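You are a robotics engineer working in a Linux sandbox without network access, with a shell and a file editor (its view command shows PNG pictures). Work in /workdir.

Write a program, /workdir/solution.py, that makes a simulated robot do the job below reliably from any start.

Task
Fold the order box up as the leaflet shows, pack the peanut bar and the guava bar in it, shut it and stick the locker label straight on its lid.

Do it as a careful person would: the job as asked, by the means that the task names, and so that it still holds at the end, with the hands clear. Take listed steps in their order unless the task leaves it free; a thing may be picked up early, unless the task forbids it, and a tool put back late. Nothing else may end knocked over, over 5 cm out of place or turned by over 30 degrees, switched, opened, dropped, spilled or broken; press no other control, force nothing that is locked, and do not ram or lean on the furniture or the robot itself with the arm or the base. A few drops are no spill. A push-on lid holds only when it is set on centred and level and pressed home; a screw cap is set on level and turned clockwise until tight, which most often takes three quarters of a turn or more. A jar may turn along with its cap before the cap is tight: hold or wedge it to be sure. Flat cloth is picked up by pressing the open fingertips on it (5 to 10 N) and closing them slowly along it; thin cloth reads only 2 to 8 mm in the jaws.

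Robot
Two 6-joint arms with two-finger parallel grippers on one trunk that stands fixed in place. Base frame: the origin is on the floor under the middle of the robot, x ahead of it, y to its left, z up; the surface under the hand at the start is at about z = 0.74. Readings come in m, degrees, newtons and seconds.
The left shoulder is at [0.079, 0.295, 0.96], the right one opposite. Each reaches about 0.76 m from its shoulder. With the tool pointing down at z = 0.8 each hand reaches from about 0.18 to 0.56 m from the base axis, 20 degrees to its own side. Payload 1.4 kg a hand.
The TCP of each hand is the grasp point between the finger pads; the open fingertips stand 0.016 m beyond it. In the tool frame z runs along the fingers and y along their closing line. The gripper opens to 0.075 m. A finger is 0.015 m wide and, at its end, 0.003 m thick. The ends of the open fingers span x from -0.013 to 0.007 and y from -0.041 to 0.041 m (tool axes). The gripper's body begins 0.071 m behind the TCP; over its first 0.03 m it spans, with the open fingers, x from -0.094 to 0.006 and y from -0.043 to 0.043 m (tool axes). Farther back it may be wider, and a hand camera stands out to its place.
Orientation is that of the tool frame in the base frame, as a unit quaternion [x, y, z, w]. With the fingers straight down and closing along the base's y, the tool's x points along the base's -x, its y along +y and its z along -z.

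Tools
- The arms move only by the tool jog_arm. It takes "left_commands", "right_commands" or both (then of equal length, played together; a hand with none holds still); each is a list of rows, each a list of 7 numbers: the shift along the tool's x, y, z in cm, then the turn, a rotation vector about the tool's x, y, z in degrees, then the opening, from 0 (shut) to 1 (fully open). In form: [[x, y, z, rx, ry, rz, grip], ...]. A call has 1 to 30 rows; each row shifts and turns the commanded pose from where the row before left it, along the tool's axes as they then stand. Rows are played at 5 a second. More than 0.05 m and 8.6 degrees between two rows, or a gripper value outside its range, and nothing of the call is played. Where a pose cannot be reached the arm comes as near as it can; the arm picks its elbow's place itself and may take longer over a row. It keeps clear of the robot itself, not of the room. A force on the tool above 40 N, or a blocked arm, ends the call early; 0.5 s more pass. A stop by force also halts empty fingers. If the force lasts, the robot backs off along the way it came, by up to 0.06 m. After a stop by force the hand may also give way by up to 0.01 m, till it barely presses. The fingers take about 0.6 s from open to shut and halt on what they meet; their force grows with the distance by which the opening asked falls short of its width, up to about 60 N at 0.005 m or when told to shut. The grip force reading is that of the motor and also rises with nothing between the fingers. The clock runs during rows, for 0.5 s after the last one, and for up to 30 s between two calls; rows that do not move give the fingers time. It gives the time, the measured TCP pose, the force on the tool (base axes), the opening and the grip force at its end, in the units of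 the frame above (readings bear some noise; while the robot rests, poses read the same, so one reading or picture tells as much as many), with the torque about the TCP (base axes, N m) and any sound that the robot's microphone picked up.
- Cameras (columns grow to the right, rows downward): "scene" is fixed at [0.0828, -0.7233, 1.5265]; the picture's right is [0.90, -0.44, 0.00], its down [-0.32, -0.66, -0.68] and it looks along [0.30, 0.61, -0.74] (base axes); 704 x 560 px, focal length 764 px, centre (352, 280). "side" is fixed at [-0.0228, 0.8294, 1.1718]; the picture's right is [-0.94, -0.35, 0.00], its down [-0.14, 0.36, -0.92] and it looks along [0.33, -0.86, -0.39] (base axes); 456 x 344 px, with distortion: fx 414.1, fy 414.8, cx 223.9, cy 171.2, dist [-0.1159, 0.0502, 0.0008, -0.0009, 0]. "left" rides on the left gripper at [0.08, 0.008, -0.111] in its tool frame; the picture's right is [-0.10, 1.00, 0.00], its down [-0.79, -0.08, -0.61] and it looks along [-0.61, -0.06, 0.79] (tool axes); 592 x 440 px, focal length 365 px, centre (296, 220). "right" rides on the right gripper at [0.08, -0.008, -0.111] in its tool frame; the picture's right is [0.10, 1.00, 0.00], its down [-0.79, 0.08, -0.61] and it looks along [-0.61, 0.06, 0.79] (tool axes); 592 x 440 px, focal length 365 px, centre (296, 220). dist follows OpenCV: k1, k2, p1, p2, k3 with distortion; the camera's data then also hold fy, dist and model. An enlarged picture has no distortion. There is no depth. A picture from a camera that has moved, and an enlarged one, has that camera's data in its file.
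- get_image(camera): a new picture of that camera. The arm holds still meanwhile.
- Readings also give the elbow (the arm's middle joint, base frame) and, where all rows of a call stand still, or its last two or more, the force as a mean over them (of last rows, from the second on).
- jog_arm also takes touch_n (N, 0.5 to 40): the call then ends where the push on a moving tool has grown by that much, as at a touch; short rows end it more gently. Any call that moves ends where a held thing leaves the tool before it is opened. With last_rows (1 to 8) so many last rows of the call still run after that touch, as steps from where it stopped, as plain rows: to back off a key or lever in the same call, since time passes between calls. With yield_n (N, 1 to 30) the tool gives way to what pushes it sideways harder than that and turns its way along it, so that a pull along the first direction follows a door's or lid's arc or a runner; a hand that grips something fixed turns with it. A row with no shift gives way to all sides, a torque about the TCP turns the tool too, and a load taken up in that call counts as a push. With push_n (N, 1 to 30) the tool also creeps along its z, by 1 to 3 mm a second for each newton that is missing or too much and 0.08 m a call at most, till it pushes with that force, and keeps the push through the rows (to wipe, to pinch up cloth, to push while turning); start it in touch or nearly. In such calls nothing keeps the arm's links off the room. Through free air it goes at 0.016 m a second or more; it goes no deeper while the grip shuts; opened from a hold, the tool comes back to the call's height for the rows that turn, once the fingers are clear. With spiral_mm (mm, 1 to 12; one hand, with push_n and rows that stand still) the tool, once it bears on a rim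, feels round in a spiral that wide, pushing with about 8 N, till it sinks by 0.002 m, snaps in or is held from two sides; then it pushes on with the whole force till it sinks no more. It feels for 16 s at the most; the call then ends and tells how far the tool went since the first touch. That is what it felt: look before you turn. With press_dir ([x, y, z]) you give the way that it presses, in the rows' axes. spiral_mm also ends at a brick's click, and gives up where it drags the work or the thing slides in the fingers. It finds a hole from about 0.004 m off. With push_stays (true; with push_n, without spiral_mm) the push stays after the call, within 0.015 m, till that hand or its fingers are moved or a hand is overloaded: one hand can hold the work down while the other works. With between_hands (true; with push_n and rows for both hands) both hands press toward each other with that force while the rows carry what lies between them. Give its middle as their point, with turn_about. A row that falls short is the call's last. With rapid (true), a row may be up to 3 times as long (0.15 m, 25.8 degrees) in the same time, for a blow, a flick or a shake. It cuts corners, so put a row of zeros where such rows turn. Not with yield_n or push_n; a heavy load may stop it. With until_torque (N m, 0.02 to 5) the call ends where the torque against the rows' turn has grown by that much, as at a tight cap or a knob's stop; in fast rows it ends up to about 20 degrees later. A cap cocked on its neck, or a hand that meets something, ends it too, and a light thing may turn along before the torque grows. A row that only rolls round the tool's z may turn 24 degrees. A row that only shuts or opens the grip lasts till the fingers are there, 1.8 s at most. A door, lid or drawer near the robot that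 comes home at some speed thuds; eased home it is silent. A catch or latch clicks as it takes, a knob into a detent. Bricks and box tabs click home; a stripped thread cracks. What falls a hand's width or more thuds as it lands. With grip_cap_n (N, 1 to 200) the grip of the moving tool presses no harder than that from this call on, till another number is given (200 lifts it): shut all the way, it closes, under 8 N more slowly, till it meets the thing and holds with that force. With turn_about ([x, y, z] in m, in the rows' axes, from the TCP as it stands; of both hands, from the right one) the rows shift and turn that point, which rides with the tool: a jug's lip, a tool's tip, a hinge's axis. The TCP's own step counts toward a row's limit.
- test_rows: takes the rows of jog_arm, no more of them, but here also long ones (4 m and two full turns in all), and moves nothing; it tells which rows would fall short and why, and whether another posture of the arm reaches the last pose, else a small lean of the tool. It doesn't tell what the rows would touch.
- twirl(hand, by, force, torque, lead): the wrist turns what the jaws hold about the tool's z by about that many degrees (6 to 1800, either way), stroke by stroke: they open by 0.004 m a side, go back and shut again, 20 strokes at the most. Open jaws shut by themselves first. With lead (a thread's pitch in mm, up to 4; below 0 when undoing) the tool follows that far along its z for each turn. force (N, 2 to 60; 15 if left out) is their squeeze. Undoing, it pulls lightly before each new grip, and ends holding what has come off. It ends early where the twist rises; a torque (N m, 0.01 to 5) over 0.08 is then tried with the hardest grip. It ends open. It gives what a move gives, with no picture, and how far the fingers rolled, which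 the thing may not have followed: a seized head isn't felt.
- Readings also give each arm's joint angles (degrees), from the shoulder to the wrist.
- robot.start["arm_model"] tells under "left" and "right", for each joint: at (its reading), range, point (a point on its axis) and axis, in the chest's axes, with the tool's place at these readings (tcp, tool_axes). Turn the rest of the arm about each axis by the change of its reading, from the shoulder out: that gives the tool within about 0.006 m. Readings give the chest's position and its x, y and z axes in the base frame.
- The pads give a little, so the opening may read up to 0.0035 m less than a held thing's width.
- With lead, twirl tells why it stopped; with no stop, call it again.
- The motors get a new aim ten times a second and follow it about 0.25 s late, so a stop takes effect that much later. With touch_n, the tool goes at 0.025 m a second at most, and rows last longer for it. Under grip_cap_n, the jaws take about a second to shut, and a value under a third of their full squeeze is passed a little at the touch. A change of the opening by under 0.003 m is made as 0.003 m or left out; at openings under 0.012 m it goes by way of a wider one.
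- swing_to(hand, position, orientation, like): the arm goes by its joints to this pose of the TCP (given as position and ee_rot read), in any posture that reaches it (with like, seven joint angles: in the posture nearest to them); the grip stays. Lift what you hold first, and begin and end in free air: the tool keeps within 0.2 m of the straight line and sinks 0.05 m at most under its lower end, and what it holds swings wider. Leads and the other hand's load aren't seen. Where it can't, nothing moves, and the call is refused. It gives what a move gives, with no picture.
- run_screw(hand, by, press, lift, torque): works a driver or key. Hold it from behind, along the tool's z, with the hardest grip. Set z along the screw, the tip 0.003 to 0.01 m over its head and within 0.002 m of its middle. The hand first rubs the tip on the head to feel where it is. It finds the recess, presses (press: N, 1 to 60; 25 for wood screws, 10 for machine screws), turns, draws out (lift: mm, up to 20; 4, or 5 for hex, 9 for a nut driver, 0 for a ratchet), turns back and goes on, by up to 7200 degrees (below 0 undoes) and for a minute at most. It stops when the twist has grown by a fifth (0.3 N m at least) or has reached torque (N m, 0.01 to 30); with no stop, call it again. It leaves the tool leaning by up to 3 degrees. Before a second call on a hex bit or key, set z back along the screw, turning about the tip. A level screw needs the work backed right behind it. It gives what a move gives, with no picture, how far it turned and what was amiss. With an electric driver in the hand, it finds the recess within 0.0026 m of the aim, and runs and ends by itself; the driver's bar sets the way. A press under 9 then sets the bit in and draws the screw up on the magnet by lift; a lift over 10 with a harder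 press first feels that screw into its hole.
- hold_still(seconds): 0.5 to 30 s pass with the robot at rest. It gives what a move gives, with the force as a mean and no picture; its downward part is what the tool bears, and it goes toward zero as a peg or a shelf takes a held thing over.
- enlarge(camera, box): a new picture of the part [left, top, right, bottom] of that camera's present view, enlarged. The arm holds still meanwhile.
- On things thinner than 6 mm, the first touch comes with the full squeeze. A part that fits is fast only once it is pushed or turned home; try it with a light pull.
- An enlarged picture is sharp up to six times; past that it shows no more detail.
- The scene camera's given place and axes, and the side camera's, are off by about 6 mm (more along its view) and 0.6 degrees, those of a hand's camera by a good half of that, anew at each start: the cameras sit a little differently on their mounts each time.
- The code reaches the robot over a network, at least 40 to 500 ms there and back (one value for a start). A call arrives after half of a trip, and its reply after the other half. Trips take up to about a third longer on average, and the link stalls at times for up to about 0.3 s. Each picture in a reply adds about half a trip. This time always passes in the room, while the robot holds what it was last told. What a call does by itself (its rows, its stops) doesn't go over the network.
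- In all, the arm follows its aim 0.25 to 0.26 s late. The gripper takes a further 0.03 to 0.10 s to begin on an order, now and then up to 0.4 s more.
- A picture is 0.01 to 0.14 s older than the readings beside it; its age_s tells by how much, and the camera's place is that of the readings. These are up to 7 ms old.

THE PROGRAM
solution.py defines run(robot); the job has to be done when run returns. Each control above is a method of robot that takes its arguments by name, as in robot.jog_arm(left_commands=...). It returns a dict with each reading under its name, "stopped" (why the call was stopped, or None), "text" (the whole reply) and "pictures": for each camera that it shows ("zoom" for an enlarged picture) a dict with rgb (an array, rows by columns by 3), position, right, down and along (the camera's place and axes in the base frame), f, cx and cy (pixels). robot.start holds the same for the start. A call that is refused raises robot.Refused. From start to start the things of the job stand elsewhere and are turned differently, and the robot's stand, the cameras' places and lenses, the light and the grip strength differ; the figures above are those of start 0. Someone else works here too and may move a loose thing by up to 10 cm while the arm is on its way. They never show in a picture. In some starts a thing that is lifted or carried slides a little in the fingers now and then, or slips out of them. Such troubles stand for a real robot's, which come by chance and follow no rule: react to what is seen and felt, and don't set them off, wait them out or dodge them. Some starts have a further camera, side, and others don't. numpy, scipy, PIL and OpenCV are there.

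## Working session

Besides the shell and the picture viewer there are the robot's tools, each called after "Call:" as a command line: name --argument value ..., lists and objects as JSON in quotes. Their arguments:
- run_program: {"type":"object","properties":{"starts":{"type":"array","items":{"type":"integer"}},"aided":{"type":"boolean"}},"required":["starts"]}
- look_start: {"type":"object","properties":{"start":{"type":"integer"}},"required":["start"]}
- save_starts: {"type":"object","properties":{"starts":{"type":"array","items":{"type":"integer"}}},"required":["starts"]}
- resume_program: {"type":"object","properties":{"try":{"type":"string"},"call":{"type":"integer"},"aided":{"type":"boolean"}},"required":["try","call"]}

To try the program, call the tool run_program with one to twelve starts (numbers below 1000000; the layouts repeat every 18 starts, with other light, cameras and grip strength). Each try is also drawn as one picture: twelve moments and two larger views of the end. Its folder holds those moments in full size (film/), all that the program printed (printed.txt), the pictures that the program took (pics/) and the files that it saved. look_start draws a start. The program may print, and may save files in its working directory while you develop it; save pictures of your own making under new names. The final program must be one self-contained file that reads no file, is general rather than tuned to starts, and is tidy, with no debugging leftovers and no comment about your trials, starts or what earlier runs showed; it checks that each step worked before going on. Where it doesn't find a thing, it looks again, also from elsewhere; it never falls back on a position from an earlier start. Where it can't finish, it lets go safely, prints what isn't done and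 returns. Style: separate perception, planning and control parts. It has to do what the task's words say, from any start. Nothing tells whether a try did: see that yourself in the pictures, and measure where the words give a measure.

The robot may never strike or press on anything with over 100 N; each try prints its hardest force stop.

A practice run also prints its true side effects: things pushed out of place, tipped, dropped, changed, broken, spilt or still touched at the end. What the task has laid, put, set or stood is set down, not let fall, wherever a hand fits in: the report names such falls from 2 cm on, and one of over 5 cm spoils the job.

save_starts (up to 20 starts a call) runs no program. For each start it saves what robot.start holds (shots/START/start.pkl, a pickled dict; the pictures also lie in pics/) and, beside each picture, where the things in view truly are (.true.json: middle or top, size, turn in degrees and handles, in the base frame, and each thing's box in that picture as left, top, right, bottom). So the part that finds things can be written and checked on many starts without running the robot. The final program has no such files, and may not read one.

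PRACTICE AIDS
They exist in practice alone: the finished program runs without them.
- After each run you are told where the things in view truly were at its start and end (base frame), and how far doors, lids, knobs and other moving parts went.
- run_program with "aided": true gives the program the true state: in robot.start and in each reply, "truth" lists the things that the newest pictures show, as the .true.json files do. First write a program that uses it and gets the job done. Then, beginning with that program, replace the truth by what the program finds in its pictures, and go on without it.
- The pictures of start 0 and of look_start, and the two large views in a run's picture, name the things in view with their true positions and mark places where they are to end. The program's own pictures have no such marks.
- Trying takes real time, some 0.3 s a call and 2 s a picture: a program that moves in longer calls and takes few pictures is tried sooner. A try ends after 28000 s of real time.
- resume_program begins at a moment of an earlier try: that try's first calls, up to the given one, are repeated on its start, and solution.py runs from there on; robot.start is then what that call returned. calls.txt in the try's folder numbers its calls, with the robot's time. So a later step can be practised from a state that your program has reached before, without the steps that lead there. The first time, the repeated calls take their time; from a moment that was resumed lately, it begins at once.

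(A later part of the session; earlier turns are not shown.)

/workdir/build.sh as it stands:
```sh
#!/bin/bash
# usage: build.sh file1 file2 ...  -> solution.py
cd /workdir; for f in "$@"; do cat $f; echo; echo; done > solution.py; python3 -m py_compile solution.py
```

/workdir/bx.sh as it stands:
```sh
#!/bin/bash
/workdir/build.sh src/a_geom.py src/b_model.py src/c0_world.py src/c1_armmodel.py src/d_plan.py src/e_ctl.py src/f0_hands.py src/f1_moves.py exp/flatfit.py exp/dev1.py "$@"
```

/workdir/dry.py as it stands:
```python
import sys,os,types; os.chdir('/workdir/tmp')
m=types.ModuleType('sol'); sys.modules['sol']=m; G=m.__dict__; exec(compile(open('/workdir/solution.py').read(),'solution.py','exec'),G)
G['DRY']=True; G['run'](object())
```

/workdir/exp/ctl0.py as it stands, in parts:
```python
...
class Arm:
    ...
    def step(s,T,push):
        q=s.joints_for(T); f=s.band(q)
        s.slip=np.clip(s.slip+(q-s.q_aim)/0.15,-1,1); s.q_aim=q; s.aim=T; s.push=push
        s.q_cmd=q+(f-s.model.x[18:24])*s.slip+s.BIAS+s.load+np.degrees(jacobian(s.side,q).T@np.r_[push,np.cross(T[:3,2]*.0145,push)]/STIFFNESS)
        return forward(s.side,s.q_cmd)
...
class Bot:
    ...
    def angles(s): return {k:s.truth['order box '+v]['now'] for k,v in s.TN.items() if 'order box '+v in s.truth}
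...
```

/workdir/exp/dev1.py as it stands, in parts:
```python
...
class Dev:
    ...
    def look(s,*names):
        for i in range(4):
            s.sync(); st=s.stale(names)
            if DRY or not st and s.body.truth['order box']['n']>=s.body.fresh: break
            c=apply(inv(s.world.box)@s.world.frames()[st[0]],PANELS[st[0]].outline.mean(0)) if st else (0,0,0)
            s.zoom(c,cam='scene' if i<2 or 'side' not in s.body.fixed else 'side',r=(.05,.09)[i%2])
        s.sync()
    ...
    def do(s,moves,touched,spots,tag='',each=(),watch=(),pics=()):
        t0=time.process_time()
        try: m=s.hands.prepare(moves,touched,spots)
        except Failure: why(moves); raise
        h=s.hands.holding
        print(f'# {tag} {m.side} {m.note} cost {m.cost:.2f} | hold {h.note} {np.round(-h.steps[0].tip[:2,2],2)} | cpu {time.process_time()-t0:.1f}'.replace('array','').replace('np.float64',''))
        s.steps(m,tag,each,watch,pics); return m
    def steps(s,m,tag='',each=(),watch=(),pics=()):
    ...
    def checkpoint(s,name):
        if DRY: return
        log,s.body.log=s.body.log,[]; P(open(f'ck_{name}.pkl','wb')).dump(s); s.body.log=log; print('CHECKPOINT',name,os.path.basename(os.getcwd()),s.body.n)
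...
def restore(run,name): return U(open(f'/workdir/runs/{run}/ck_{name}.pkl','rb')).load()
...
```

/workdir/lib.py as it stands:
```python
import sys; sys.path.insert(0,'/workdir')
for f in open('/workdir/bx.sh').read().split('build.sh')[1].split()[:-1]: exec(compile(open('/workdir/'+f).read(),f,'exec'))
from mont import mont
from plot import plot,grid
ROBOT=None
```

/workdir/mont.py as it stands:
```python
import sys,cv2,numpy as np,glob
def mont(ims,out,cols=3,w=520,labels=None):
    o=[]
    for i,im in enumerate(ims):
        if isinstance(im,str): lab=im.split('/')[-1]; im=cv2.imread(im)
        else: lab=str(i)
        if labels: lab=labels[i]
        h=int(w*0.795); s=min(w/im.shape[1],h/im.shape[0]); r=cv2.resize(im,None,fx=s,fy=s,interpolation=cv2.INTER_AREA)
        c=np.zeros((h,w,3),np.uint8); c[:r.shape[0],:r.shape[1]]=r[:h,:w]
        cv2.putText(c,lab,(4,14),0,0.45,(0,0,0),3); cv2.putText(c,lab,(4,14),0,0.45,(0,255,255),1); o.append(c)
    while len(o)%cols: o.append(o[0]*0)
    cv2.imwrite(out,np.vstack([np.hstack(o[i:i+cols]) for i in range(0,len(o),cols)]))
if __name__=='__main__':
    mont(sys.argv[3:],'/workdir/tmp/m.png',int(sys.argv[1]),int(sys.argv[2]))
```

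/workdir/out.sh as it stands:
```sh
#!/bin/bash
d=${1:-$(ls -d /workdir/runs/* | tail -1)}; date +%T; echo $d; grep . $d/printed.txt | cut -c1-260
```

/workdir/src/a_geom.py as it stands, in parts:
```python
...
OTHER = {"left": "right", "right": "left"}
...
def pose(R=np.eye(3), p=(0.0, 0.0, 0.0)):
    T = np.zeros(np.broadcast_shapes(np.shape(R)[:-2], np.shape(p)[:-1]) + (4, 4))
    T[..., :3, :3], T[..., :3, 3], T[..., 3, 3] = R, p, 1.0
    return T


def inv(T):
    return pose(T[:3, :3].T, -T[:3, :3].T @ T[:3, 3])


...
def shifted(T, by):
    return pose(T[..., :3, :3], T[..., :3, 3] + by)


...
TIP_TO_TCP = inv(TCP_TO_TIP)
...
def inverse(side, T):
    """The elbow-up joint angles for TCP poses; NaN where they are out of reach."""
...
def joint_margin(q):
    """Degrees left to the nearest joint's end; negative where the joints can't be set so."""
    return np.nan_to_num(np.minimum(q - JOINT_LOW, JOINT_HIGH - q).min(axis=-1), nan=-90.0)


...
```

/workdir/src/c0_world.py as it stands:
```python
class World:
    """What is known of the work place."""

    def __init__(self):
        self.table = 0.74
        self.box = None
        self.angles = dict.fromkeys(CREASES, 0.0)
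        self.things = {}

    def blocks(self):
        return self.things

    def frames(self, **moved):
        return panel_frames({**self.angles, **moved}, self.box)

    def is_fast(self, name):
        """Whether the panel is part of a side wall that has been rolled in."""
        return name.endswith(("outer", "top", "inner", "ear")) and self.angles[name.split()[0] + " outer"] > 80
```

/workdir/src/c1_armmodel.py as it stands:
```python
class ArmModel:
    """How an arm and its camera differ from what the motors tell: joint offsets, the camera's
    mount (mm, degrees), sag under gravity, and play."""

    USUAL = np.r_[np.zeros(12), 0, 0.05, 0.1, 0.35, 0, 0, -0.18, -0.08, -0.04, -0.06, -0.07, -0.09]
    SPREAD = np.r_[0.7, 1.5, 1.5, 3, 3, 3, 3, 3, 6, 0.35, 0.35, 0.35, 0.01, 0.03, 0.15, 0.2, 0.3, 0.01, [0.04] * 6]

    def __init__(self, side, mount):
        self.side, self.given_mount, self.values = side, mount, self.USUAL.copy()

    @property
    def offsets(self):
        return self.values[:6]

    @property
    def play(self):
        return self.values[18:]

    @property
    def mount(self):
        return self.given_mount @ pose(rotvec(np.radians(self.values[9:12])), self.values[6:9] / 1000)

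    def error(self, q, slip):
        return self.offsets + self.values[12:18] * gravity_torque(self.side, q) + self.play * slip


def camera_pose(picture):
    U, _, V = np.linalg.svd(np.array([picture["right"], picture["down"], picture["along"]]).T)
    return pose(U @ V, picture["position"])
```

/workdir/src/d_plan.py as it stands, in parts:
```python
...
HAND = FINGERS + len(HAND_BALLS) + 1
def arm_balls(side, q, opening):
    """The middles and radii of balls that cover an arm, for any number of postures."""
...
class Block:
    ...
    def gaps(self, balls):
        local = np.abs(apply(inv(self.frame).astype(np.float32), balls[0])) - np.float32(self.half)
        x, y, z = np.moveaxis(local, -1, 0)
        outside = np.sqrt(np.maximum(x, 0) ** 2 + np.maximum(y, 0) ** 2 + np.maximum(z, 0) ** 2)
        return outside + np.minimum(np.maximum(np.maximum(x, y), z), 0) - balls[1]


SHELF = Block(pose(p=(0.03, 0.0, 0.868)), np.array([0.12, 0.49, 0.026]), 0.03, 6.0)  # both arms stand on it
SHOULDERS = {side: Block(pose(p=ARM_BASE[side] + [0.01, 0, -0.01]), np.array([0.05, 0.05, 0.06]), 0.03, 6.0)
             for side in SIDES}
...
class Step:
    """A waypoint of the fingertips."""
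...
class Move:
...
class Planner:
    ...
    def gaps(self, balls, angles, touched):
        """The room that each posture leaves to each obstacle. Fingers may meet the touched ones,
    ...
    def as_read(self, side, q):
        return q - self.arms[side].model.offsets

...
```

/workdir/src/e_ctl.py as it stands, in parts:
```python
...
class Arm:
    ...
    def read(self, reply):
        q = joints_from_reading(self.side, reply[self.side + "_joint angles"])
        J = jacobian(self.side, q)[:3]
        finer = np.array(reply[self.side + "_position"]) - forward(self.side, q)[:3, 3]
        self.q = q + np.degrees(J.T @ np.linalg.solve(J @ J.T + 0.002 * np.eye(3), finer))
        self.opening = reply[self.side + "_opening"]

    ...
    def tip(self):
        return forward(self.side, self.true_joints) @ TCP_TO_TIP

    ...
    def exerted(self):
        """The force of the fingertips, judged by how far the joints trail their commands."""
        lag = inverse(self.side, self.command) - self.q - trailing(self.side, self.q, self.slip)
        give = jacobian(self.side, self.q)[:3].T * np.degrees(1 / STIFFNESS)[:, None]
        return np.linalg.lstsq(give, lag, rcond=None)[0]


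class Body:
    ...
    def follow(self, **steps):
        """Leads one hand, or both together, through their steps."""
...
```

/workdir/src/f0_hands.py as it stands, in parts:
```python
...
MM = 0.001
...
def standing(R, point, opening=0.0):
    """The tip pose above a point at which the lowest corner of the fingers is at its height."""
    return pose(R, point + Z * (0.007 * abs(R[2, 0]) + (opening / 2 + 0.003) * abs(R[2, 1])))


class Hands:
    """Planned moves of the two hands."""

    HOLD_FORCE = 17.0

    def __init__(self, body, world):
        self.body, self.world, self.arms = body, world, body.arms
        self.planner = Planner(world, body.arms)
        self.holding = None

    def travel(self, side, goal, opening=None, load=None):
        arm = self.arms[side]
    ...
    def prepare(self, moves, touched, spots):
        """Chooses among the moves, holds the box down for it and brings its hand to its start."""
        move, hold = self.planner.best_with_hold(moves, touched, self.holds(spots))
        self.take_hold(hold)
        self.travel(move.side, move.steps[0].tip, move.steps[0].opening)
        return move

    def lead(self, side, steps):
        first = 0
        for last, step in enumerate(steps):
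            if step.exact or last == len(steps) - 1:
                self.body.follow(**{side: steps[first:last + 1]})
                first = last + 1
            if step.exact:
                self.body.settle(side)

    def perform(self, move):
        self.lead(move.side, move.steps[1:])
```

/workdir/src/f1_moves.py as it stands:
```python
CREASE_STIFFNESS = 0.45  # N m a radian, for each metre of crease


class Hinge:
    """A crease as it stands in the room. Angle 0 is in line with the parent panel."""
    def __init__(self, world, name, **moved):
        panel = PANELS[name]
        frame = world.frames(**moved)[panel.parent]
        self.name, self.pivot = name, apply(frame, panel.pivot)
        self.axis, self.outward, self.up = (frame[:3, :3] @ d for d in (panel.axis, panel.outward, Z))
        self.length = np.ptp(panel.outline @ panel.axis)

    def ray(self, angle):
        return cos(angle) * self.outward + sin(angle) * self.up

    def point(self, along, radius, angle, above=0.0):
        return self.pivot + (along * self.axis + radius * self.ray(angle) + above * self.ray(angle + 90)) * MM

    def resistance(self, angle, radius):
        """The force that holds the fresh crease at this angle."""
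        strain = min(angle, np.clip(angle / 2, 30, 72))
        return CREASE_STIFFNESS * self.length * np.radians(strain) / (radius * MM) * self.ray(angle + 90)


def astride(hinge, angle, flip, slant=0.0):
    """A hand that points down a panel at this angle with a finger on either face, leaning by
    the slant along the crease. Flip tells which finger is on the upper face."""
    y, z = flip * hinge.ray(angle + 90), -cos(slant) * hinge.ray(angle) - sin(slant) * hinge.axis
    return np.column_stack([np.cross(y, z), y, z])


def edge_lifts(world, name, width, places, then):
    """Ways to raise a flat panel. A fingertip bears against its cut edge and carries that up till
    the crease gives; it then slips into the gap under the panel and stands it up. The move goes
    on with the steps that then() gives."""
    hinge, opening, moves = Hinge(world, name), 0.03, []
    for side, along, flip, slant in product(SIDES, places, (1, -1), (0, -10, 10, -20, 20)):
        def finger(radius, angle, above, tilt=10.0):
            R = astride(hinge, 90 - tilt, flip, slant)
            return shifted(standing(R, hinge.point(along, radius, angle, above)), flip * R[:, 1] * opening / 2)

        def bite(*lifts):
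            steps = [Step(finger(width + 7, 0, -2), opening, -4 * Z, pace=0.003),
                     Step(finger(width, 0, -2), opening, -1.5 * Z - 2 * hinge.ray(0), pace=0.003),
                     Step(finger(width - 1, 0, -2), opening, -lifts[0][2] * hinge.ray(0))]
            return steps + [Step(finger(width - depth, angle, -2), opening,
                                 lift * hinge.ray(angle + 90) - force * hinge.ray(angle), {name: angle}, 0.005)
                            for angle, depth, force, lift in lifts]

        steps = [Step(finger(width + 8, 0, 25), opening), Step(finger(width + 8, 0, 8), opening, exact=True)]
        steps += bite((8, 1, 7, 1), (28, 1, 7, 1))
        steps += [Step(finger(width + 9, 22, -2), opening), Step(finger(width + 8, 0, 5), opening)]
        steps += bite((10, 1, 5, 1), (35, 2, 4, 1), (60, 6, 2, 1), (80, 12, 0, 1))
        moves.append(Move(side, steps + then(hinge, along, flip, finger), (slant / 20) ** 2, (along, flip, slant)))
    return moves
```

Call:
resume_program --try "019_start4" --call 37 --aided true

```text
start 4: the program ran to its end; ended at 148 s after 48 calls; force stops 0; side effects: ob box right side is still touched; picture: runs/021_start4/film.png
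truly, at the start (base frame, m): order box middle [0.365, 0.065, 0.741], turned -96.0 degrees; peanut bar middle [0.58, 0.353, 0.748], turned 123.0 degrees; order box inside top [0.369, 0.064, 0.743], turned -96.0 degrees; guava bar middle [0.319, 0.309, 0.748], turned 105.0 degrees; locker label middle [0.524, -0.265, 0.815], turned -123.0 degrees; order box right front ear middle [0.269, -0.04, 0.741], turned to -0.0 degrees (shut 90.0, open 0.0); order box right outer wall middle [0.352, -0.057, 0.741], turned to -0.0 degrees (shut 90.0, open 0.0); order box right wall top middle [0.348, -0.089, 0.741], turned to 0.0 degrees (shut 90.0, open 0.0); order box right inner wall middle [0.345, -0.121, 0.741], turned to 0.0 degrees (shut 90.0, open 0.0); order box front wall middle [0.281, 0.074, 0.741], turned to 0.0 degrees (shut 90.0, open 0.0); order box left front ear middle [0.294, 0.188, 0.741], turned to -0.0 degrees (shut 90.0, open 0.0); order box left inner wall middle [0.386, 0.25, 0.741], turned to 0.0 degrees (shut 90.0, open 0.0); order box left wall top middle [0.382, 0.219, 0.741], turned to 0.0 degrees (shut 90.0, open 0.0); order box left outer wall middle [0.379, 0.186, 0.741], turned to -0.0 degrees (shut 90.0, open 0.0); order box right back ear middle [0.436, -0.059, 0.741], turned to 0.0 degrees (shut 90.0, open 0.0); order box back wall middle [0.45, 0.055, 0.741], turned to -0.0 degrees (shut 90.0, open 0.0)
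truly, at the end (base frame, m): order box middle [0.377, 0.057, 0.742], turned -102.0 degrees; peanut bar middle [0.58, 0.353, 0.748], turned 123.0 degrees; order box inside top [0.381, 0.056, 0.743], turned -102.0 degrees; guava bar middle [0.319, 0.309, 0.748], turned 105.0 degrees; locker label middle [0.524, -0.265, 0.815], turned -123.0 degrees; order box right outer wall middle [0.351, -0.063, 0.741], turned to -0.0 degrees (shut 90.0, open 0.0); order box right wall top middle [0.344, -0.094, 0.741], turned to 0.3 degrees (shut 90.0, open 0.0); order box right front ear middle [0.27, -0.038, 0.742], turned to 0.0 degrees (shut 90.0, open 0.0); order box right inner wall middle [0.337, -0.126, 0.742], turned to -0.0 degrees (shut 90.0, open 0.0); order box right back ear middle [0.435, -0.073, 0.742], turned to 0.0 degrees (shut 90.0, open 0.0); order box front wall middle [0.293, 0.075, 0.742], turned to 0.0 degrees (shut 90.0, open 0.0); order box left outer wall middle [0.403, 0.177, 0.742], turned to 0.0 degrees (shut 90.0, open 0.0); order box left wall top middle [0.409, 0.208, 0.742], turned to -0.0 degrees (shut 90.0, open 0.0); order box left back ear middle [0.483, 0.151, 0.742], turned to 0.0 degrees (shut 90.0, open 0.0); order box left inner wall middle [0.416, 0.239, 0.742], turned to 0.0 degrees (shut 90.0, open 0.0); order box back wall middle [0.46, 0.039, 0.742], turned to -0.0 degrees (shut 90.0, open 0.0)
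truly, parts that move: order box right front ear turns from 90 (shut) to 0 (open) degrees: -0 at the start, -0 to -0 on the way, 0 at the end; order box right outer wall turns from 90 (shut) to 0 (open) degrees: -0 at the start, -0 to -0 on the way, -0 at the end; order box right wall top turns from 90 (shut) to 0 (open) degrees: 0 at the start, 0 to 0.3 on the way, 0.3 at the end; order box right inner wall turns from 90 (shut) to 0 (open) degrees: 0 at the start, 0 to 0 on the way, -0 at the end; order box front wall turns from 90 (shut) to 0 (open) degrees: 0 at the start, 0 to 0 on the way, 0 at the end; order box left front ear turns from 90 (shut) to 0 (open) degrees: -0 at the start, -0 to -0 on the way, 0 at the end; order box left inner wall turns from 90 (shut) to 0 (open) degrees: 0 at the start, 0 to 0 on the way, 0 at the end; order box left wall top turns from 90 (shut) to 0 (open) degrees: 0 at the start, 0 to 0 on the way, -0 at the end
```

```bash
cd /workdir && ./out.sh
```

```text
06:04:17
/workdir/runs/021_start4
# wing left (183, -1, -10) cost 0.42 | hold (190, -20, 1.5) [-0.24 -0.24] | cpu 0.4
43 82s wing1 box 365,65,-6.1 | l 186,123,12 e2,-1,0 w[-0.2 0.1 0.1] o31.3
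44 84s wing2 box 365,65,-6.1 | l 183,123,3 e-1,-0,1 w[ 0.4 -0.3 -4.5] o31.1
45 86s wing4 box 365,65,-6.1 | l 183,113,5 e-1,-3,2 w[-0.2 -7.6 -0.8] o31.7
46 88s wing6 box 365,65,-6.1 lw=19 | l 182,112,20 e-1,1,-5 w[-0.8 -7. -1. ] o29.4
47 90s wing8 box 365,65,-6.1 lw=4 | l 180,119,6 e-4,-5,-3 w[0.2 1.2 0.8] o28.8
48 93s wing11 box 365,65,-6.1 lw=4 | l 180,115,4 e-3,-0,2 w[ 0.4 -5.4 -1. ] o29.2
49 94s wing12 box 365,65,-6.1 lw=15 | l 180,113,14 e-4,-1,3 w[ 0.3 -5.5 -1.1] o29.2
50 96s wing13 box 365,65,-6.1 lw=27 | l 179,110,24 e-3,4,-6 w[-0.4 -4.2 -0. ] o29.2
51 98s wing14 box 365,65,-6.1 lw=52 | l 180,98,40 e-3,8,-1 w[ 0.1 -3.3 -1.3] o29.2
52 99s wing15 box 365,65,-6.1 lw=68 | l 180,85,40 e-1,10,-1 w[ 0.4 -2.8 -0.3] o29.0
53 100s wing16 box 365,65,-6.1 lw=79 | l 180,73,41 e-2,11,-3 w[ 0.2 -2.4 0.2] o29.0
54 102s wing17 box 365,65,-6.1 lw=104 | l 186,62,38 e4,12,-1 w[-0. -2.2 -0.2] o29.0
55 103s wing18 box 365,65,-6.1 lw=127 | l 186,50,33 e4,10,2 w[-0.1 -2.2 -0.9] o29.0
56 104s wing19 box 365,65,-6.1 lw=106 | l 183,58,40 e1,8,1 w[-0.2 -1.7 -0.4] o29.0
57 105s wing20 box 365,65,-6.1 lw=94 | l 182,66,42 e-1,5,-2 w[ 0.2 -0.8 0. ] o29.0
58 107s wing21 box 365,65,-6.1 lw=80 | l 181,76,43 e-2,1,-0 w[-0. -0.3 0. ] o29.0
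59 109s wing23 box 365,65,-6.1 lw=64 | l 184,98,76 e1,-2,3 w[-0.2 0.1 -0.4] o28.8
CHECKPOINT wing 021_start4 59
# back left -10 cost 1.01 | hold (-20, -125, 1.5) [-0. -0.] | cpu 0.4
66 126s back1 box 370,62,-8.4 lw=18 | l 172,103,21 e7,8,-1 w[-0.9 -5.4 -0.7] o50.1
67 128s back4 box 377,57,-12.4 lw=36 | l 153,106,22 e1,-4,1 w[ 0.1 0.2 -0. ]
69 131s back6 box 377,57,-12.1 lw=38 | l 102,102,99 e-1,-1,0 w[ 0.9 -0.4 -0.3]
70 133s back7 box 377,57,-12.1 lw=38 | l 76,100,114 e-0,-1,-1 w[-0.1 -0. 0.8]
71 134s back8 box 377,57,-12.1 lw=38? | l 62,99,117 e-0,-0,-1 w[-0.5 0. 0.5]
72 135s back9 box 377,57,-12.1 lw=38? | l 47,97,117 e0,-1,-1 w[-0.8 0.2 1.1]
73 136s back10 box 377,57,-12.1 lw=38? | l 32,97,111 e-1,0,-2 w[-1.2 0.3 1.5]
74 138s back11 box 377,57,-12.1 lw=38? | l 19,94,103 e-2,-0,-2 w[-0.4 -0. 0.8]
75 139s back12 box 377,57,-12.1 lw=38? | l 8,94,91 e-2,0,-3 w[-0.3 -0.1 0.9]
77 140s back13 box 377,57,-12.1 lw=38? | l 2,93,79 e-1,-0,-1 w[-0.3 -0.1 1.2]
78 142s back14 box 377,57,-12.1 lw=38? | l 23,93,108 e2,-3,3 w[-1.1 0.8 0.6]
79 143s back15 box 377,57,-12.1 lw=38? | l 64,98,120 e2,-2,4 w[-0.4 0.3 -0.3]
85 146s back17 box 377,57,-12.1 lw=38? | l 31,101,140 e2,-2,1 w[-1. 0.3 0.9] o49.9
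CHECKPOINT back 021_start4 85
```

```bash
cd /workdir
cat > exp/e12.py <<'E'
def main(robot):
    global D
    d=D=restore('021_start4','wing'); w=d.world; n='left wing'
    h=Hinge(w,n); ms=[]; a=w.angles[n]
    for slant in (0,-10,-20):
        T0=pose(astride(h,a,-1,slant),h.point(175,22,a)); T=pose(astride(h,80,-1,slant),h.point(175,22,80))
        S=[Step(T0@pose(p=(0,0,-.045)),.05),Step(T0,.05,exact=True)]+[Step(T0,.003),Step(T0,0),Step(T,0,angles={n:80})]; G=inv(w.frames(**{n:80})[n])@T
        for b,l in ((20,0),(45,0),(70,-20),(85,-35),(100,-50),(115,-65),(130,-80),(145,-95),(160,-110),(130,-80),(90,-45)):
            A={n:80,'back':b,'lid':l}; S.append(Step(w.frames(**A)[n]@G,0,angles=A,pace=.01))
        S+=[Step(S[-1].tip,.05,angles=A),Step(S[-1].tip@pose(p=(0,0,-.04)),.05,angles=A)]; ms.append(Move('left',S,abs(slant)/10,slant))
    d.do(ms,[n],[(u,v,1.5) for u in(-20,10) for v in(-125,-70)],'back',each=(1,4,5,6,7,8,9,10,11,12,13,14,15),watch=['back','lid',n],pics=(6,13,-1))
    d.checkpoint('back')
E
./bx.sh exp/e12.py
```

```text
(no output)
```

Call:
resume_program --try "021_start4" --call 59 --aided true

```text
start 4: the program ran to its end; ended at 148 s after 23 calls; force stops 0; side effects: ob box right side is still touched; picture: runs/022_start4/film.png
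truly, at the start (base frame, m): order box middle [0.365, 0.065, 0.741], turned -96.0 degrees; peanut bar middle [0.58, 0.353, 0.748], turned 123.0 degrees; order box inside top [0.369, 0.064, 0.743], turned -96.0 degrees; guava bar middle [0.319, 0.309, 0.748], turned 105.0 degrees; locker label middle [0.524, -0.265, 0.815], turned -123.0 degrees; order box right front ear middle [0.269, -0.04, 0.741], turned to -0.0 degrees (shut 90.0, open 0.0); order box right outer wall middle [0.352, -0.057, 0.741], turned to -0.0 degrees (shut 90.0, open 0.0); order box right wall top middle [0.348, -0.089, 0.741], turned to 0.0 degrees (shut 90.0, open 0.0); order box right inner wall middle [0.345, -0.121, 0.741], turned to 0.0 degrees (shut 90.0, open 0.0); order box front wall middle [0.281, 0.074, 0.741], turned to 0.0 degrees (shut 90.0, open 0.0); order box left front ear middle [0.294, 0.188, 0.741], turned to -0.0 degrees (shut 90.0, open 0.0); order box left inner wall middle [0.386, 0.25, 0.741], turned to 0.0 degrees (shut 90.0, open 0.0); order box left wall top middle [0.382, 0.219, 0.741], turned to 0.0 degrees (shut 90.0, open 0.0); order box left outer wall middle [0.379, 0.186, 0.741], turned to -0.0 degrees (shut 90.0, open 0.0); order box right back ear middle [0.436, -0.059, 0.741], turned to 0.0 degrees (shut 90.0, open 0.0); order box back wall middle [0.45, 0.055, 0.741], turned to -0.0 degrees (shut 90.0, open 0.0)
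truly, at the end (base frame, m): order box middle [0.344, 0.073, 0.745], turned -88.0 degrees; peanut bar middle [0.58, 0.353, 0.748], turned 123.0 degrees; order box inside top [0.348, 0.073, 0.746], turned -88.0 degrees; guava bar middle [0.315, 0.314, 0.748], turned 101.0 degrees; locker label middle [0.524, -0.265, 0.815], turned -123.0 degrees; order box right outer wall middle [0.349, -0.049, 0.741], turned to 2.1 degrees (shut 90.0, open 0.0); order box right wall top middle [0.35, -0.082, 0.742], turned to 1.4 degrees (shut 90.0, open 0.0); order box right front ear middle [0.264, -0.045, 0.742], turned to 2.0 degrees (shut 90.0, open 0.0); order box right inner wall middle [0.351, -0.113, 0.742], turned to 0.0 degrees (shut 90.0, open 0.0); order box left lid wing middle [0.491, 0.168, 0.814], turned to 64.3 degrees (shut 90.0, open 0.0); order box right back ear middle [0.43, -0.039, 0.753], turned to 0.9 degrees (shut 90.0, open 0.0); order box left back ear middle [0.421, 0.191, 0.761], turned to 0.1 degrees (shut 90.0, open 0.0); order box front wall middle [0.259, 0.07, 0.745], turned to 0.0 degrees (shut 90.0, open 0.0); order box back wall middle [0.427, 0.076, 0.757], turned to 25.1 degrees (shut 90.0, open 0.0); order box lid middle [0.502, 0.078, 0.793], turned to 0.5 degrees (shut 90.0, open 0.0); order box left outer wall middle [0.339, 0.195, 0.75], turned to 1.5 degrees (shut 90.0, open 0.0)
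truly, parts that move: order box right front ear turns from 90 (shut) to 0 (open) degrees: -0 at the start, -0 to 2.8 on the way, 2 at the end; order box right outer wall turns from 90 (shut) to 0 (open) degrees: -0 at the start, -0 to 3.1 on the way, 2.1 at the end; order box right wall top turns from 90 (shut) to 0 (open) degrees: 0 at the start, 0 to 1.7 on the way, 1.4 at the end; order box right inner wall turns from 90 (shut) to 0 (open) degrees: 0 at the start, 0 to 0 on the way, 0 at the end; order box front wall turns from 90 (shut) to 0 (open) degrees: 0 at the start, 0 to 0 on the way, 0 at the end; order box left front ear turns from 90 (shut) to 0 (open) degrees: -0 at the start, -0 to -0 on the way, -0 at the end; order box left inner wall turns from 90 (shut) to 0 (open) degrees: 0 at the start, 0 to 0 on the way, -0 at the end; order box left wall top turns from 90 (shut) to 0 (open) degrees: 0 at the start, 0 to 0 on the way, -0 at the end
```

```bash
cd /workdir && ./out.sh
```

```text
06:06:49
/workdir/runs/022_start4
# back left -10 cost 1.01 | hold (-20, -125, 1.5) [-0. -0.] | cpu 0.5
66 126s back1 box 366,65,-6.3 lw=64 | l 178,91,26 e4,-2,6 w[-0. -0.5 -1.2] o49.9
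67 128s back4 box 366,65,-6.4 lw=80 rfe=1 rbe=1 | l 175,88,26 e1,1,4 w[-0.1 -0.1 -1.1] o2.1
68 130s back5 box 365,65,-6.0 TILT2 back=11 lid=9 lw=79 rfe=2 rbe=1 ro=2 | l 164,87,64 e3,1,3 w[ 0.4 -0.5 -0.8] o2.1
70 132s back6 box 362,66,-4.8 TILT2 back=32 lid=13 lw=78 rfe=2 rbe=1 ro=2 | l 134,84,102 e4,3,2 w[-0. -0.5 0. ] o2.1
71 134s back7 box 356,69,-2.4 TILT3 back=45 lid=6 lw=77 rfe=3 ro=3 | l 119,81,117 e6,6,3 w[-3.3 -0.3 1.6] o2.1
72 135s back8 box 351,71,-0.5 TILT3 back=49 lid=2 lw=77 rfe=2 ro=3 rt=1 | l 115,80,122 e9,9,4 w[-5.8 -0.5 2.9] o2.1
73 136s back9 box 347,72,1.5 TILT4 back=52 lw=76 rfe=2 ro=3 rt=2 | l 111,78,126 e13,11,9 w[-5.8 -1.3 2.1] o2.1
74 138s back10 box 343,73,2.4 TILT3 back=55 lid=-2 lw=76 rfe=2 ro=2 rt=2 | l 107,79,127 e18,13,14 w[-7.3 -1.3 2.1] o2.1
75 139s back11 box 341,74,3.4 TILT3 back=57 lid=-2 lw=76 rfe=2 ro=2 rt=2 | l 103,80,126 e23,14,21 w[-6.5 -2.6 0.1] o2.1
76 140s back12 box 340,74,3.6 TILT2 back=57 lw=76 rfe=2 ro=2 rt=2 | l 101,80,125 e30,14,31 w[-6.2 -3.3 -1. ] o2.1
78 141s back13 box 340,74,3.6 TILT1 back=55 lid=4 lw=77 rfe=1 ro=1 rt=2 | l 99,82,119 e35,15,39 w[-5.8 -4.3 -2.9] o2.1
79 143s back14 box 340,74,3.6 TILT3 back=56 lw=76 rfe=2 ro=2 rt=2 | l 102,77,125 e21,12,21 w[-5.3 -3.3 -0.5] o2.1
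80 145s back15 box 344,73,2.4 TILT4 back=42 lid=4 lw=76 rfe=3 ro=3 rt=2 | l 124,76,118 e7,13,2 w[-2.8 -2.7 1. ] o2.3
82 147s back17 box 344,73,2.3 TILT2 back=25 lw=64 lo=2 rfe=2 ro=2 rt=1 | l 87,73,140 e1,-2,1 w[-0.5 -0. 0.3] o50.1
CHECKPOINT back 022_start4 82
```

```bash
cd /workdir
python3 - <<'E'
s=open('src/f0_hands.py').read()
s=s.replace('''                self.body.follow(**{side: steps[first:last + 1]})
''','''                self.body.follow(**{side: steps[first:last + 1]}, **self._bracing(side, steps[first:last + 1]))
''')
s=s.replace('''    def perform(self, move):''','''    def _bracing(self, side, steps):
        """Steps for the holding hand, which takes up a part of the other's sideways push."""
        if not self.holding or self.holding.side == side:
            return {}
        held = self.holding.steps[-1]
        pushes = [step.push * [0.5, 0.5, 0] for step in steps]
        return {OTHER[side]: [replace(held, push=held.push - p / max(1, np.linalg.norm(p) / 6)) for p in pushes]}

    def perform(self, move):''').replace('HOLD_FORCE = 17.0','HOLD_FORCE = 20.0')
open('src/f0_hands.py','w').write(s)
s=open('src/f1_moves.py').read()
s=s.replace("def edge_lifts(world, name, width, places, then):","def edge_lifts(world, name, width, places, then, press=7.0):")
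s=s.replace("hinge, opening, moves = Hinge(world, name), 0.03, []","hinge, opening, moves = Hinge(world, name), 0.03, []\n    lift = world.crease_strength * hinge.length / (width * MM)")
s=s.replace("for angle, depth, force, lift in lifts]","for angle, depth, force in lifts]").replace("bite((8, 1, 7, 1), (28, 1, 7, 1))","bite((8, 1, press), (26, 1, press))").replace("bite((10, 1, 5, 1), (35, 2, 4, 1), (60, 6, 2, 1), (80, 12, 0, 1))","bite((10, 1, 0.8 * press), (35, 2, 0.6 * press), (60, 6, 2), (80, 12, 0))")
s=s.replace('''CREASE_STIFFNESS = 0.45  # N m a radian, for each metre of crease


''','')
i=s.index("    def resistance"); j=s.index("def astride")
s=s[:i]+'''    def resistance(self, angle, radius):
        """The force with which the crease is bent on, at this angle and radius."""
        return self.moment / (radius * MM) * self.ray(angle + 90)


'''+s[j:]
s=s.replace("self.length = np.ptp(panel.outline @ panel.axis)","self.moment = world.crease_strength * np.ptp(panel.outline @ panel.axis)").replace("world.crease_strength * hinge.length /","hinge.moment /")
open('src/f1_moves.py','w').write(s)
s=open('src/c0_world.py').read()
s=s.replace('''    def __init__(self):''','''    crease_strength = 0.9  # N m for each metre of crease

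    def __init__(self):''')
open('src/c0_world.py','w').write(s)
E
cat > exp/e12.py <<'E'
def main(robot):
    global D
    d=D=restore('019_start4','cal'); w=d.world; n='front'
    def up(h,along,flip,finger):
        return [Step(finger(47,a,-1.5,t),.03,h.resistance(a,47)*f,angles={n:a}) for a,t,f in ((100,10,1),(125,0,1),(150,-10,1),(160,-10,1),(120,0,.4),(80,10,0),(65,10,0))]+[Step(finger(85,72,-1.5,10),.03,angles={n:85})]
    d.do(edge_lifts(w,n,58.8,(-35,35),up,10),[n],[(u,v,1.5) for u in(25,45) for v in(-70,-50,-25,0,25,50,70)],'front',each=(1,2,4,5,6,8,11,12,13,14,15,16,17,18,19,20,21),watch=[n],pics=(19,))
    d.checkpoint('front')
E
./bx.sh exp/e12.py; python3 dry.py
```

```text
# front left (35, -1, 20) cost 2.55 | hold (25, 0, 1.5) [-0.   -0.34] | cpu 3.9
```

Call:
resume_program --try "019_start4" --call 37 --aided true

```text
start 4: the program ran to its end; ended at 114 s after 22 calls; force stops 0; side effects: ob box is still touched; picture: runs/023_start4/film.png
truly, at the start (base frame, m): order box middle [0.365, 0.065, 0.741], turned -96.0 degrees; peanut bar middle [0.58, 0.353, 0.748], turned 123.0 degrees; order box inside top [0.369, 0.064, 0.743], turned -96.0 degrees; guava bar middle [0.319, 0.309, 0.748], turned 105.0 degrees; locker label middle [0.524, -0.265, 0.815], turned -123.0 degrees; order box right front ear middle [0.269, -0.04, 0.741], turned to -0.0 degrees (shut 90.0, open 0.0); order box right outer wall middle [0.352, -0.057, 0.741], turned to -0.0 degrees (shut 90.0, open 0.0); order box right wall top middle [0.348, -0.089, 0.741], turned to 0.0 degrees (shut 90.0, open 0.0); order box right inner wall middle [0.345, -0.121, 0.741], turned to 0.0 degrees (shut 90.0, open 0.0); order box front wall middle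 [0.281, 0.074, 0.741], turned to 0.0 degrees (shut 90.0, open 0.0); order box left front ear middle [0.294, 0.188, 0.741], turned to -0.0 degrees (shut 90.0, open 0.0); order box left inner wall middle [0.386, 0.25, 0.741], turned to 0.0 degrees (shut 90.0, open 0.0); order box left wall top middle [0.382, 0.219, 0.741], turned to 0.0 degrees (shut 90.0, open 0.0); order box left outer wall middle [0.379, 0.186, 0.741], turned to -0.0 degrees (shut 90.0, open 0.0); order box right back ear middle [0.436, -0.059, 0.741], turned to 0.0 degrees (shut 90.0, open 0.0); order box back wall middle [0.45, 0.055, 0.741], turned to -0.0 degrees (shut 90.0, open 0.0)
truly, at the end (base frame, m): order box middle [0.37, 0.065, 0.741], turned -97.0 degrees; peanut bar middle [0.58, 0.353, 0.748], turned 123.0 degrees; order box inside top [0.374, 0.065, 0.743], turned -97.0 degrees; guava bar middle [0.319, 0.309, 0.748], turned 105.0 degrees; locker label middle [0.524, -0.265, 0.815], turned -123.0 degrees; order box back wall middle [0.455, 0.054, 0.742], turned to 0.0 degrees (shut 90.0, open 0.0); order box front wall middle [0.285, 0.076, 0.742], turned to 0.1 degrees (shut 90.0, open 0.0); order box right outer wall middle [0.354, -0.056, 0.742], turned to 0.1 degrees (shut 90.0, open 0.0); order box right back ear middle [0.438, -0.06, 0.742], turned to 0.0 degrees (shut 90.0, open 0.0); order box left front ear middle [0.301, 0.19, 0.742], turned to 0.0 degrees (shut 90.0, open 0.0); order box left outer wall middle [0.385, 0.187, 0.742], turned to 0.1 degrees (shut 90.0, open 0.0); order box left back ear middle [0.468, 0.168, 0.742], turned to 0.1 degrees (shut 90.0, open 0.0); order box lid middle [0.538, 0.043, 0.742], turned to -0.0 degrees (shut 90.0, open 0.0);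 order box right wall top middle [0.35, -0.088, 0.742], turned to -0.0 degrees (shut 90.0, open 0.0); order box right front ear middle [0.271, -0.038, 0.742], turned to 0.0 degrees (shut 90.0, open 0.0); order box left wall top middle [0.39, 0.219, 0.742], turned to 0.0 degrees (shut 90.0, open 0.0)
truly, parts that move: order box right front ear turns from 90 (shut) to 0 (open) degrees: -0 at the start, -0 to -0 on the way, 0 at the end; order box right outer wall turns from 90 (shut) to 0 (open) degrees: -0 at the start, -0 to 0.1 on the way, 0.1 at the end; order box right wall top turns from 90 (shut) to 0 (open) degrees: 0 at the start, 0 to 0 on the way, -0 at the end; order box right inner wall turns from 90 (shut) to 0 (open) degrees: 0 at the start, 0 to 0 on the way, 0 at the end; order box front wall turns from 90 (shut) to 0 (open) degrees: 0 at the start, 0 to 6.8 on the way, 0.1 at the end; order box left front ear turns from 90 (shut) to 0 (open) degrees: -0 at the start, -0 to -0 on the way, 0 at the end; order box left inner wall turns from 90 (shut) to 0 (open) degrees: 0 at the start, 0 to 0 on the way, 0 at the end; order box left wall top turns from 90 (shut) to 0 (open) degrees: 0 at the start, 0 to 0 on the way, 0 at the end
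```

```bash
cd /workdir && ./out.sh
```

```text
06:09:59
/workdir/runs/023_start4
# front left (35, -1, 20) cost 2.55 | hold (25, 0, 1.5) [-0.   -0.34] | cpu 3.0
41 82s front1 box 365,65,-6.3 | l -109,33,13 e-0,-1,-0 w[0.4 0.8 1.4] o31.1
42 84s front2 box 365,65,-6.3 | l -115,35,4 e-7,2,1 w[ 1.9 -4.9 -10.6] o31.1
43 87s front4 box 368,65,-7.1 | l -96,34,6 e7,-0,3 w[11.1 -3.4 -3.3] o29.7
44 88s front5 box 368,65,-7.1 front=6 | l -95,34,13 e8,-0,1 w[10.5 -1. 1.1] o29.7
45 90s front6 box 368,65,-7.1 | l -20,28,63 e77,-15,34 w[0. 2.9 1.4] o28.8
46 93s front8 box 368,65,-7.1 | l -111,35,8 e1,2,-3 w[-0.8 1. 3.7] o28.8
47 96s front11 box 370,65,-7.3 | l -97,35,6 e8,2,3 w[ 9. -4.8 -4.9] o29.4
48 97s front12 box 370,65,-7.3 front=7 | l -97,35,13 e8,2,-0 w[ 7.9 -0.5 1.9] o29.4
49 99s front13 box 370,65,-7.3 | l -47,27,56 e47,-11,20 w[-0.1 2.8 1.1] o28.8
50 101s front14 box 370,65,-7.3 | l -46,31,61 e29,-6,10 w[-0.6 1.1 1.3] o28.8
51 102s front15 box 370,65,-7.3 | l -34,30,60 e23,-6,9 w[-0.6 1.4 1.8] o28.8
52 104s front16 box 370,65,-7.3 | l -15,32,60 e25,-4,8 w[-0.1 1.7 1.3] o28.8
53 105s front17 box 370,65,-7.3 | l 2,35,42 e23,-2,-0 w[-1. 1.9 2. ] o28.8
54 106s front18 box 370,65,-7.3 | l 6,37,17 e14,1,-8 w[-0.5 1.1 1.4] o28.8
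56 108s front19 box 370,65,-7.3 | l 3,37,9 e7,2,-8 w[0. 0.9 0.7] o28.8
57 110s front20 box 370,65,-7.3 | l -17,34,44 e8,-1,1 w[ 0.4 -0.3 -0.1] o28.8
58 112s front21 box 370,65,-7.3 | l -59,32,50 e-2,-0,-1 w[0.5 0.3 0.4] o28.8
59 114s front23 box 370,65,-7.3 | l -72,31,86 e3,-1,0 w[-0.7 1.2 1.2] o28.8
CHECKPOINT front 023_start4 59
```

```bash
cd /workdir && python3 - <<'E'
s=open('src/f0_hands.py').read()
s=s.replace("(0.007 * abs(R[2, 0]) +","(max(-0.006 * R[2, 0], 0.012 * R[2, 0]) +")
open('src/f0_hands.py','w').write(s)
E
cat > exp/e12.py <<'E'
def main(robot):
    global D
    d=D=restore('019_start4','cal'); w=d.world; n='front'; W=58.8; H=d.hands; first=1
    for tilt,slant,N in ((10,0,3),(5,0,3),(0,0,3),(-5,0,3),(-12,0,3),(5,-8,3),(5,8,3),(0,0,5),(5,0,5),(10,0,5)):
        h=Hinge(w,n); flip=-1
        def finger(radius,angle,above):
            R=astride(h,90-tilt,flip,slant); return shifted(standing(R,h.point(60,radius,angle,above)),flip*R[:,1]*.025)
        o=.05; S=[Step(finger(W+8,0,25),o),Step(finger(W+8,0,8),o,exact=True),Step(finger(W+7,0,-2),o,-3*Z,pace=.003),Step(finger(W,0,-2),o,-1.5*Z-2*h.ray(0),pace=.003),Step(finger(W-1,0,-2),o,-N*h.ray(0))]
        if first: H.prepare([Move('left',S)],[n],[(45,v,1.5) for v in(-25,0,25,50)]); first=0
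        H.lead('left',S); d.look(n); a=d.arms['left']; t=f'{tilt} {slant} {N} e{np.round((a.tip-a.aim)[:3,3]*1e3,1)} a0={w.angles[n]:.1f}:'
        for k in (2,4,6,8,10,12,14):
            H.lead('left',[Step(finger(W-1,k,-2),o,-N*h.ray(k)+min(k,12)*.23*h.ray(k+90),pace=.002)]); d.look(n); F=a.exerted(); t+=f' {w.angles[n]:.1f}({F[0]:.1f})'
            if F[0]<1.2: break
        print(t); H.lead('left',[Step(finger(W-1,0,25),o),S[0]])
E
./bx.sh exp/e12.py; python3 dry.py | head -3
```

```text
EXC Failure('no arm reaches there') [('main', 1073), ('prepare', 779), ('best_with_hold', 493), ('ranked', 477)]
```

Call:
resume_program --try "019_start4" --call 37 --aided true

```text
start 4: the program ran to its end; ended at 67 s after 0 calls; force stops 0; side effects: none; picture: runs/024_start4/film.png
truly, at the start (base frame, m): order box middle [0.365, 0.065, 0.741], turned -96.0 degrees; peanut bar middle [0.58, 0.353, 0.748], turned 123.0 degrees; order box inside top [0.369, 0.064, 0.743], turned -96.0 degrees; guava bar middle [0.319, 0.309, 0.748], turned 105.0 degrees; locker label middle [0.524, -0.265, 0.815], turned -123.0 degrees; order box right front ear middle [0.269, -0.04, 0.741], turned to -0.0 degrees (shut 90.0, open 0.0); order box right outer wall middle [0.352, -0.057, 0.741], turned to -0.0 degrees (shut 90.0, open 0.0); order box right wall top middle [0.348, -0.089, 0.741], turned to 0.0 degrees (shut 90.0, open 0.0); order box right inner wall middle [0.345, -0.121, 0.741], turned to 0.0 degrees (shut 90.0, open 0.0); order box front wall middle [0.281, 0.074, 0.741], turned to 0.0 degrees (shut 90.0, open 0.0); order box left front ear middle [0.294, 0.188, 0.741], turned to -0.0 degrees (shut 90.0, open 0.0); order box left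 inner wall middle [0.386, 0.25, 0.741], turned to 0.0 degrees (shut 90.0, open 0.0); order box left wall top middle [0.382, 0.219, 0.741], turned to 0.0 degrees (shut 90.0, open 0.0); order box left outer wall middle [0.379, 0.186, 0.741], turned to -0.0 degrees (shut 90.0, open 0.0); order box right back ear middle [0.436, -0.059, 0.741], turned to 0.0 degrees (shut 90.0, open 0.0); order box back wall middle [0.45, 0.055, 0.741], turned to -0.0 degrees (shut 90.0, open 0.0)
truly, at the end (base frame, m): order box middle [0.365, 0.065, 0.741], turned -96.0 degrees; peanut bar middle [0.58, 0.353, 0.748], turned 123.0 degrees; order box inside top [0.369, 0.064, 0.743], turned -96.0 degrees; guava bar middle [0.319, 0.309, 0.748], turned 105.0 degrees; locker label middle [0.524, -0.265, 0.815], turned -123.0 degrees; order box left inner wall middle [0.386, 0.25, 0.741], turned to 0.0 degrees (shut 90.0, open 0.0); order box left wall top middle [0.382, 0.219, 0.741], turned to 0.0 degrees (shut 90.0, open 0.0); order box left front ear middle [0.294, 0.188, 0.741], turned to -0.0 degrees (shut 90.0, open 0.0); order box left outer wall middle [0.379, 0.186, 0.741], turned to -0.0 degrees (shut 90.0, open 0.0); order box left back ear middle [0.461, 0.17, 0.741], turned to 0.0 degrees (shut 90.0, open 0.0); label feeder middle [0.575, -0.298, 0.777], turned -123.0 degrees; order box right inner wall middle [0.345, -0.121, 0.741], turned to 0.0 degrees (shut 90.0, open 0.0); order box right wall top middle [0.348, -0.089, 0.741], turned to 0.0 degrees (shut 90.0, open 0.0); order box front wall middle [0.281, 0.074, 0.741], turned to 0.0 degrees (shut 90.0, open 0.0); order box right outer wall middle [0.352, -0.057, 0.741], turned to -0.0 degrees (shut 90.0, open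 0.0); order box left lid wing middle [0.546, 0.149, 0.741], turned to 0.0 degrees (shut 90.0, open 0.0)
truly, parts that move: order box right front ear turns from 90 (shut) to 0 (open) degrees: -0 at the start, -0 to -0 on the way, -0 at the end; order box right outer wall turns from 90 (shut) to 0 (open) degrees: -0 at the start, -0 to -0 on the way, -0 at the end; order box right wall top turns from 90 (shut) to 0 (open) degrees: 0 at the start, 0 to 0 on the way, 0 at the end; order box right inner wall turns from 90 (shut) to 0 (open) degrees: 0 at the start, 0 to 0 on the way, 0 at the end; order box front wall turns from 90 (shut) to 0 (open) degrees: 0 at the start, 0 to 0 on the way, 0 at the end; order box left front ear turns from 90 (shut) to 0 (open) degrees: -0 at the start, -0 to -0 on the way, -0 at the end; order box left inner wall turns from 90 (shut) to 0 (open) degrees: 0 at the start, 0 to 0 on the way, 0 at the end; order box left wall top turns from 90 (shut) to 0 (open) degrees: 0 at the start, 0 to 0 on the way, 0 at the end
```

```bash
cd /workdir && ./out.sh
```

```text
06:10:55
/workdir/runs/024_start4
EXC Failure('no arm reaches there') [('main', 1073), ('prepare', 779), ('best_with_hold', 493), ('ranked', 477)]
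```

```bash
cd /workdir && cat > tmp/t1.py <<'E'
exec(open('/workdir/lib.py').read())
d=restore('019_start4','cal'); w=d.world; h=Hinge(w,'front'); W=58.8
for side,flip,along in (('left',-1,60),('left',1,60),('left',-1,20),('right',1,-60),('right',-1,-60)):
  for tilt in (10,0):
    R=astride(h,90-tilt,flip,0); T=shifted(standing(R,h.point(along,W+8,0,0)),flip*R[:,1]*.025); q=inverse(side,T@TIP_TO_TCP); b=arm_balls(side,d.hands.planner.as_read(side,q),.05)
    print(side,flip,along,tilt,np.round(q),joint_margin(q).round(),SHELF.gaps(b).min().round(3),SHELF.gaps(b).argmin(),SHOULDERS[side].gaps(b)[:HAND].min().round(3))
E
python3 tmp/t1.py
```

```text
left -1 60 10 [ -32.   14.   60.    8.    4. -116.] -2.0 0.063 38 0.108
left -1 60 0 [ -29.   20.   50.   20.    0. -113.] 1.0 0.079 38 0.13
left 1 60 10 [-49.  21.  47.  14.   7.  47.] 34.0 0.053 30 0.127
left 1 60 0 [-45.  27.  39.  25.   0.  51.] 42.0 0.069 30 0.151
left -1 20 10 [ -41.   17.   55.   10.    6. -124.] -10.0 0.058 38 0.127
left -1 20 0 [ -37.   23.   46.   22.    0. -121.] -7.0 0.075 38 0.14
right 1 -60 10 [ 59.  29.  33.  23.  -9. 155.] -41.0 0.039 30 0.187
right 1 -60 0 [ 54.  33.  28.  29.  -0. 150.] -36.0 0.053 30 0.192
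right -1 -60 10 [ 64.  43.   9.  35.  -9. -20.] 49.0 0.052 38 0.189
right -1 -60 0 [ 60.  46.   4.  41.  -0. -24.] 43.0 0.066 38 0.201
```

```bash
cd /workdir && sed -i 's/flip=-1/flip=1/' exp/e12.py; ./bx.sh exp/e12.py; python3 dry.py | head -2
```

```text
10 0 3 e[-0.7 -1.   0.4] a0=0.0: 0.0(3.1) 0.0(3.2) 0.0(3.3) 0.0(3.4) 0.0(3.5) 0.0(3.7) 0.0(3.7)
5 0 3 e[-0.7 -1.   0.4] a0=0.0: 0.0(3.2) 0.0(3.2) 0.0(3.3) 0.0(3.4) 0.0(3.5) 0.0(3.7) 0.0(3.8)
```

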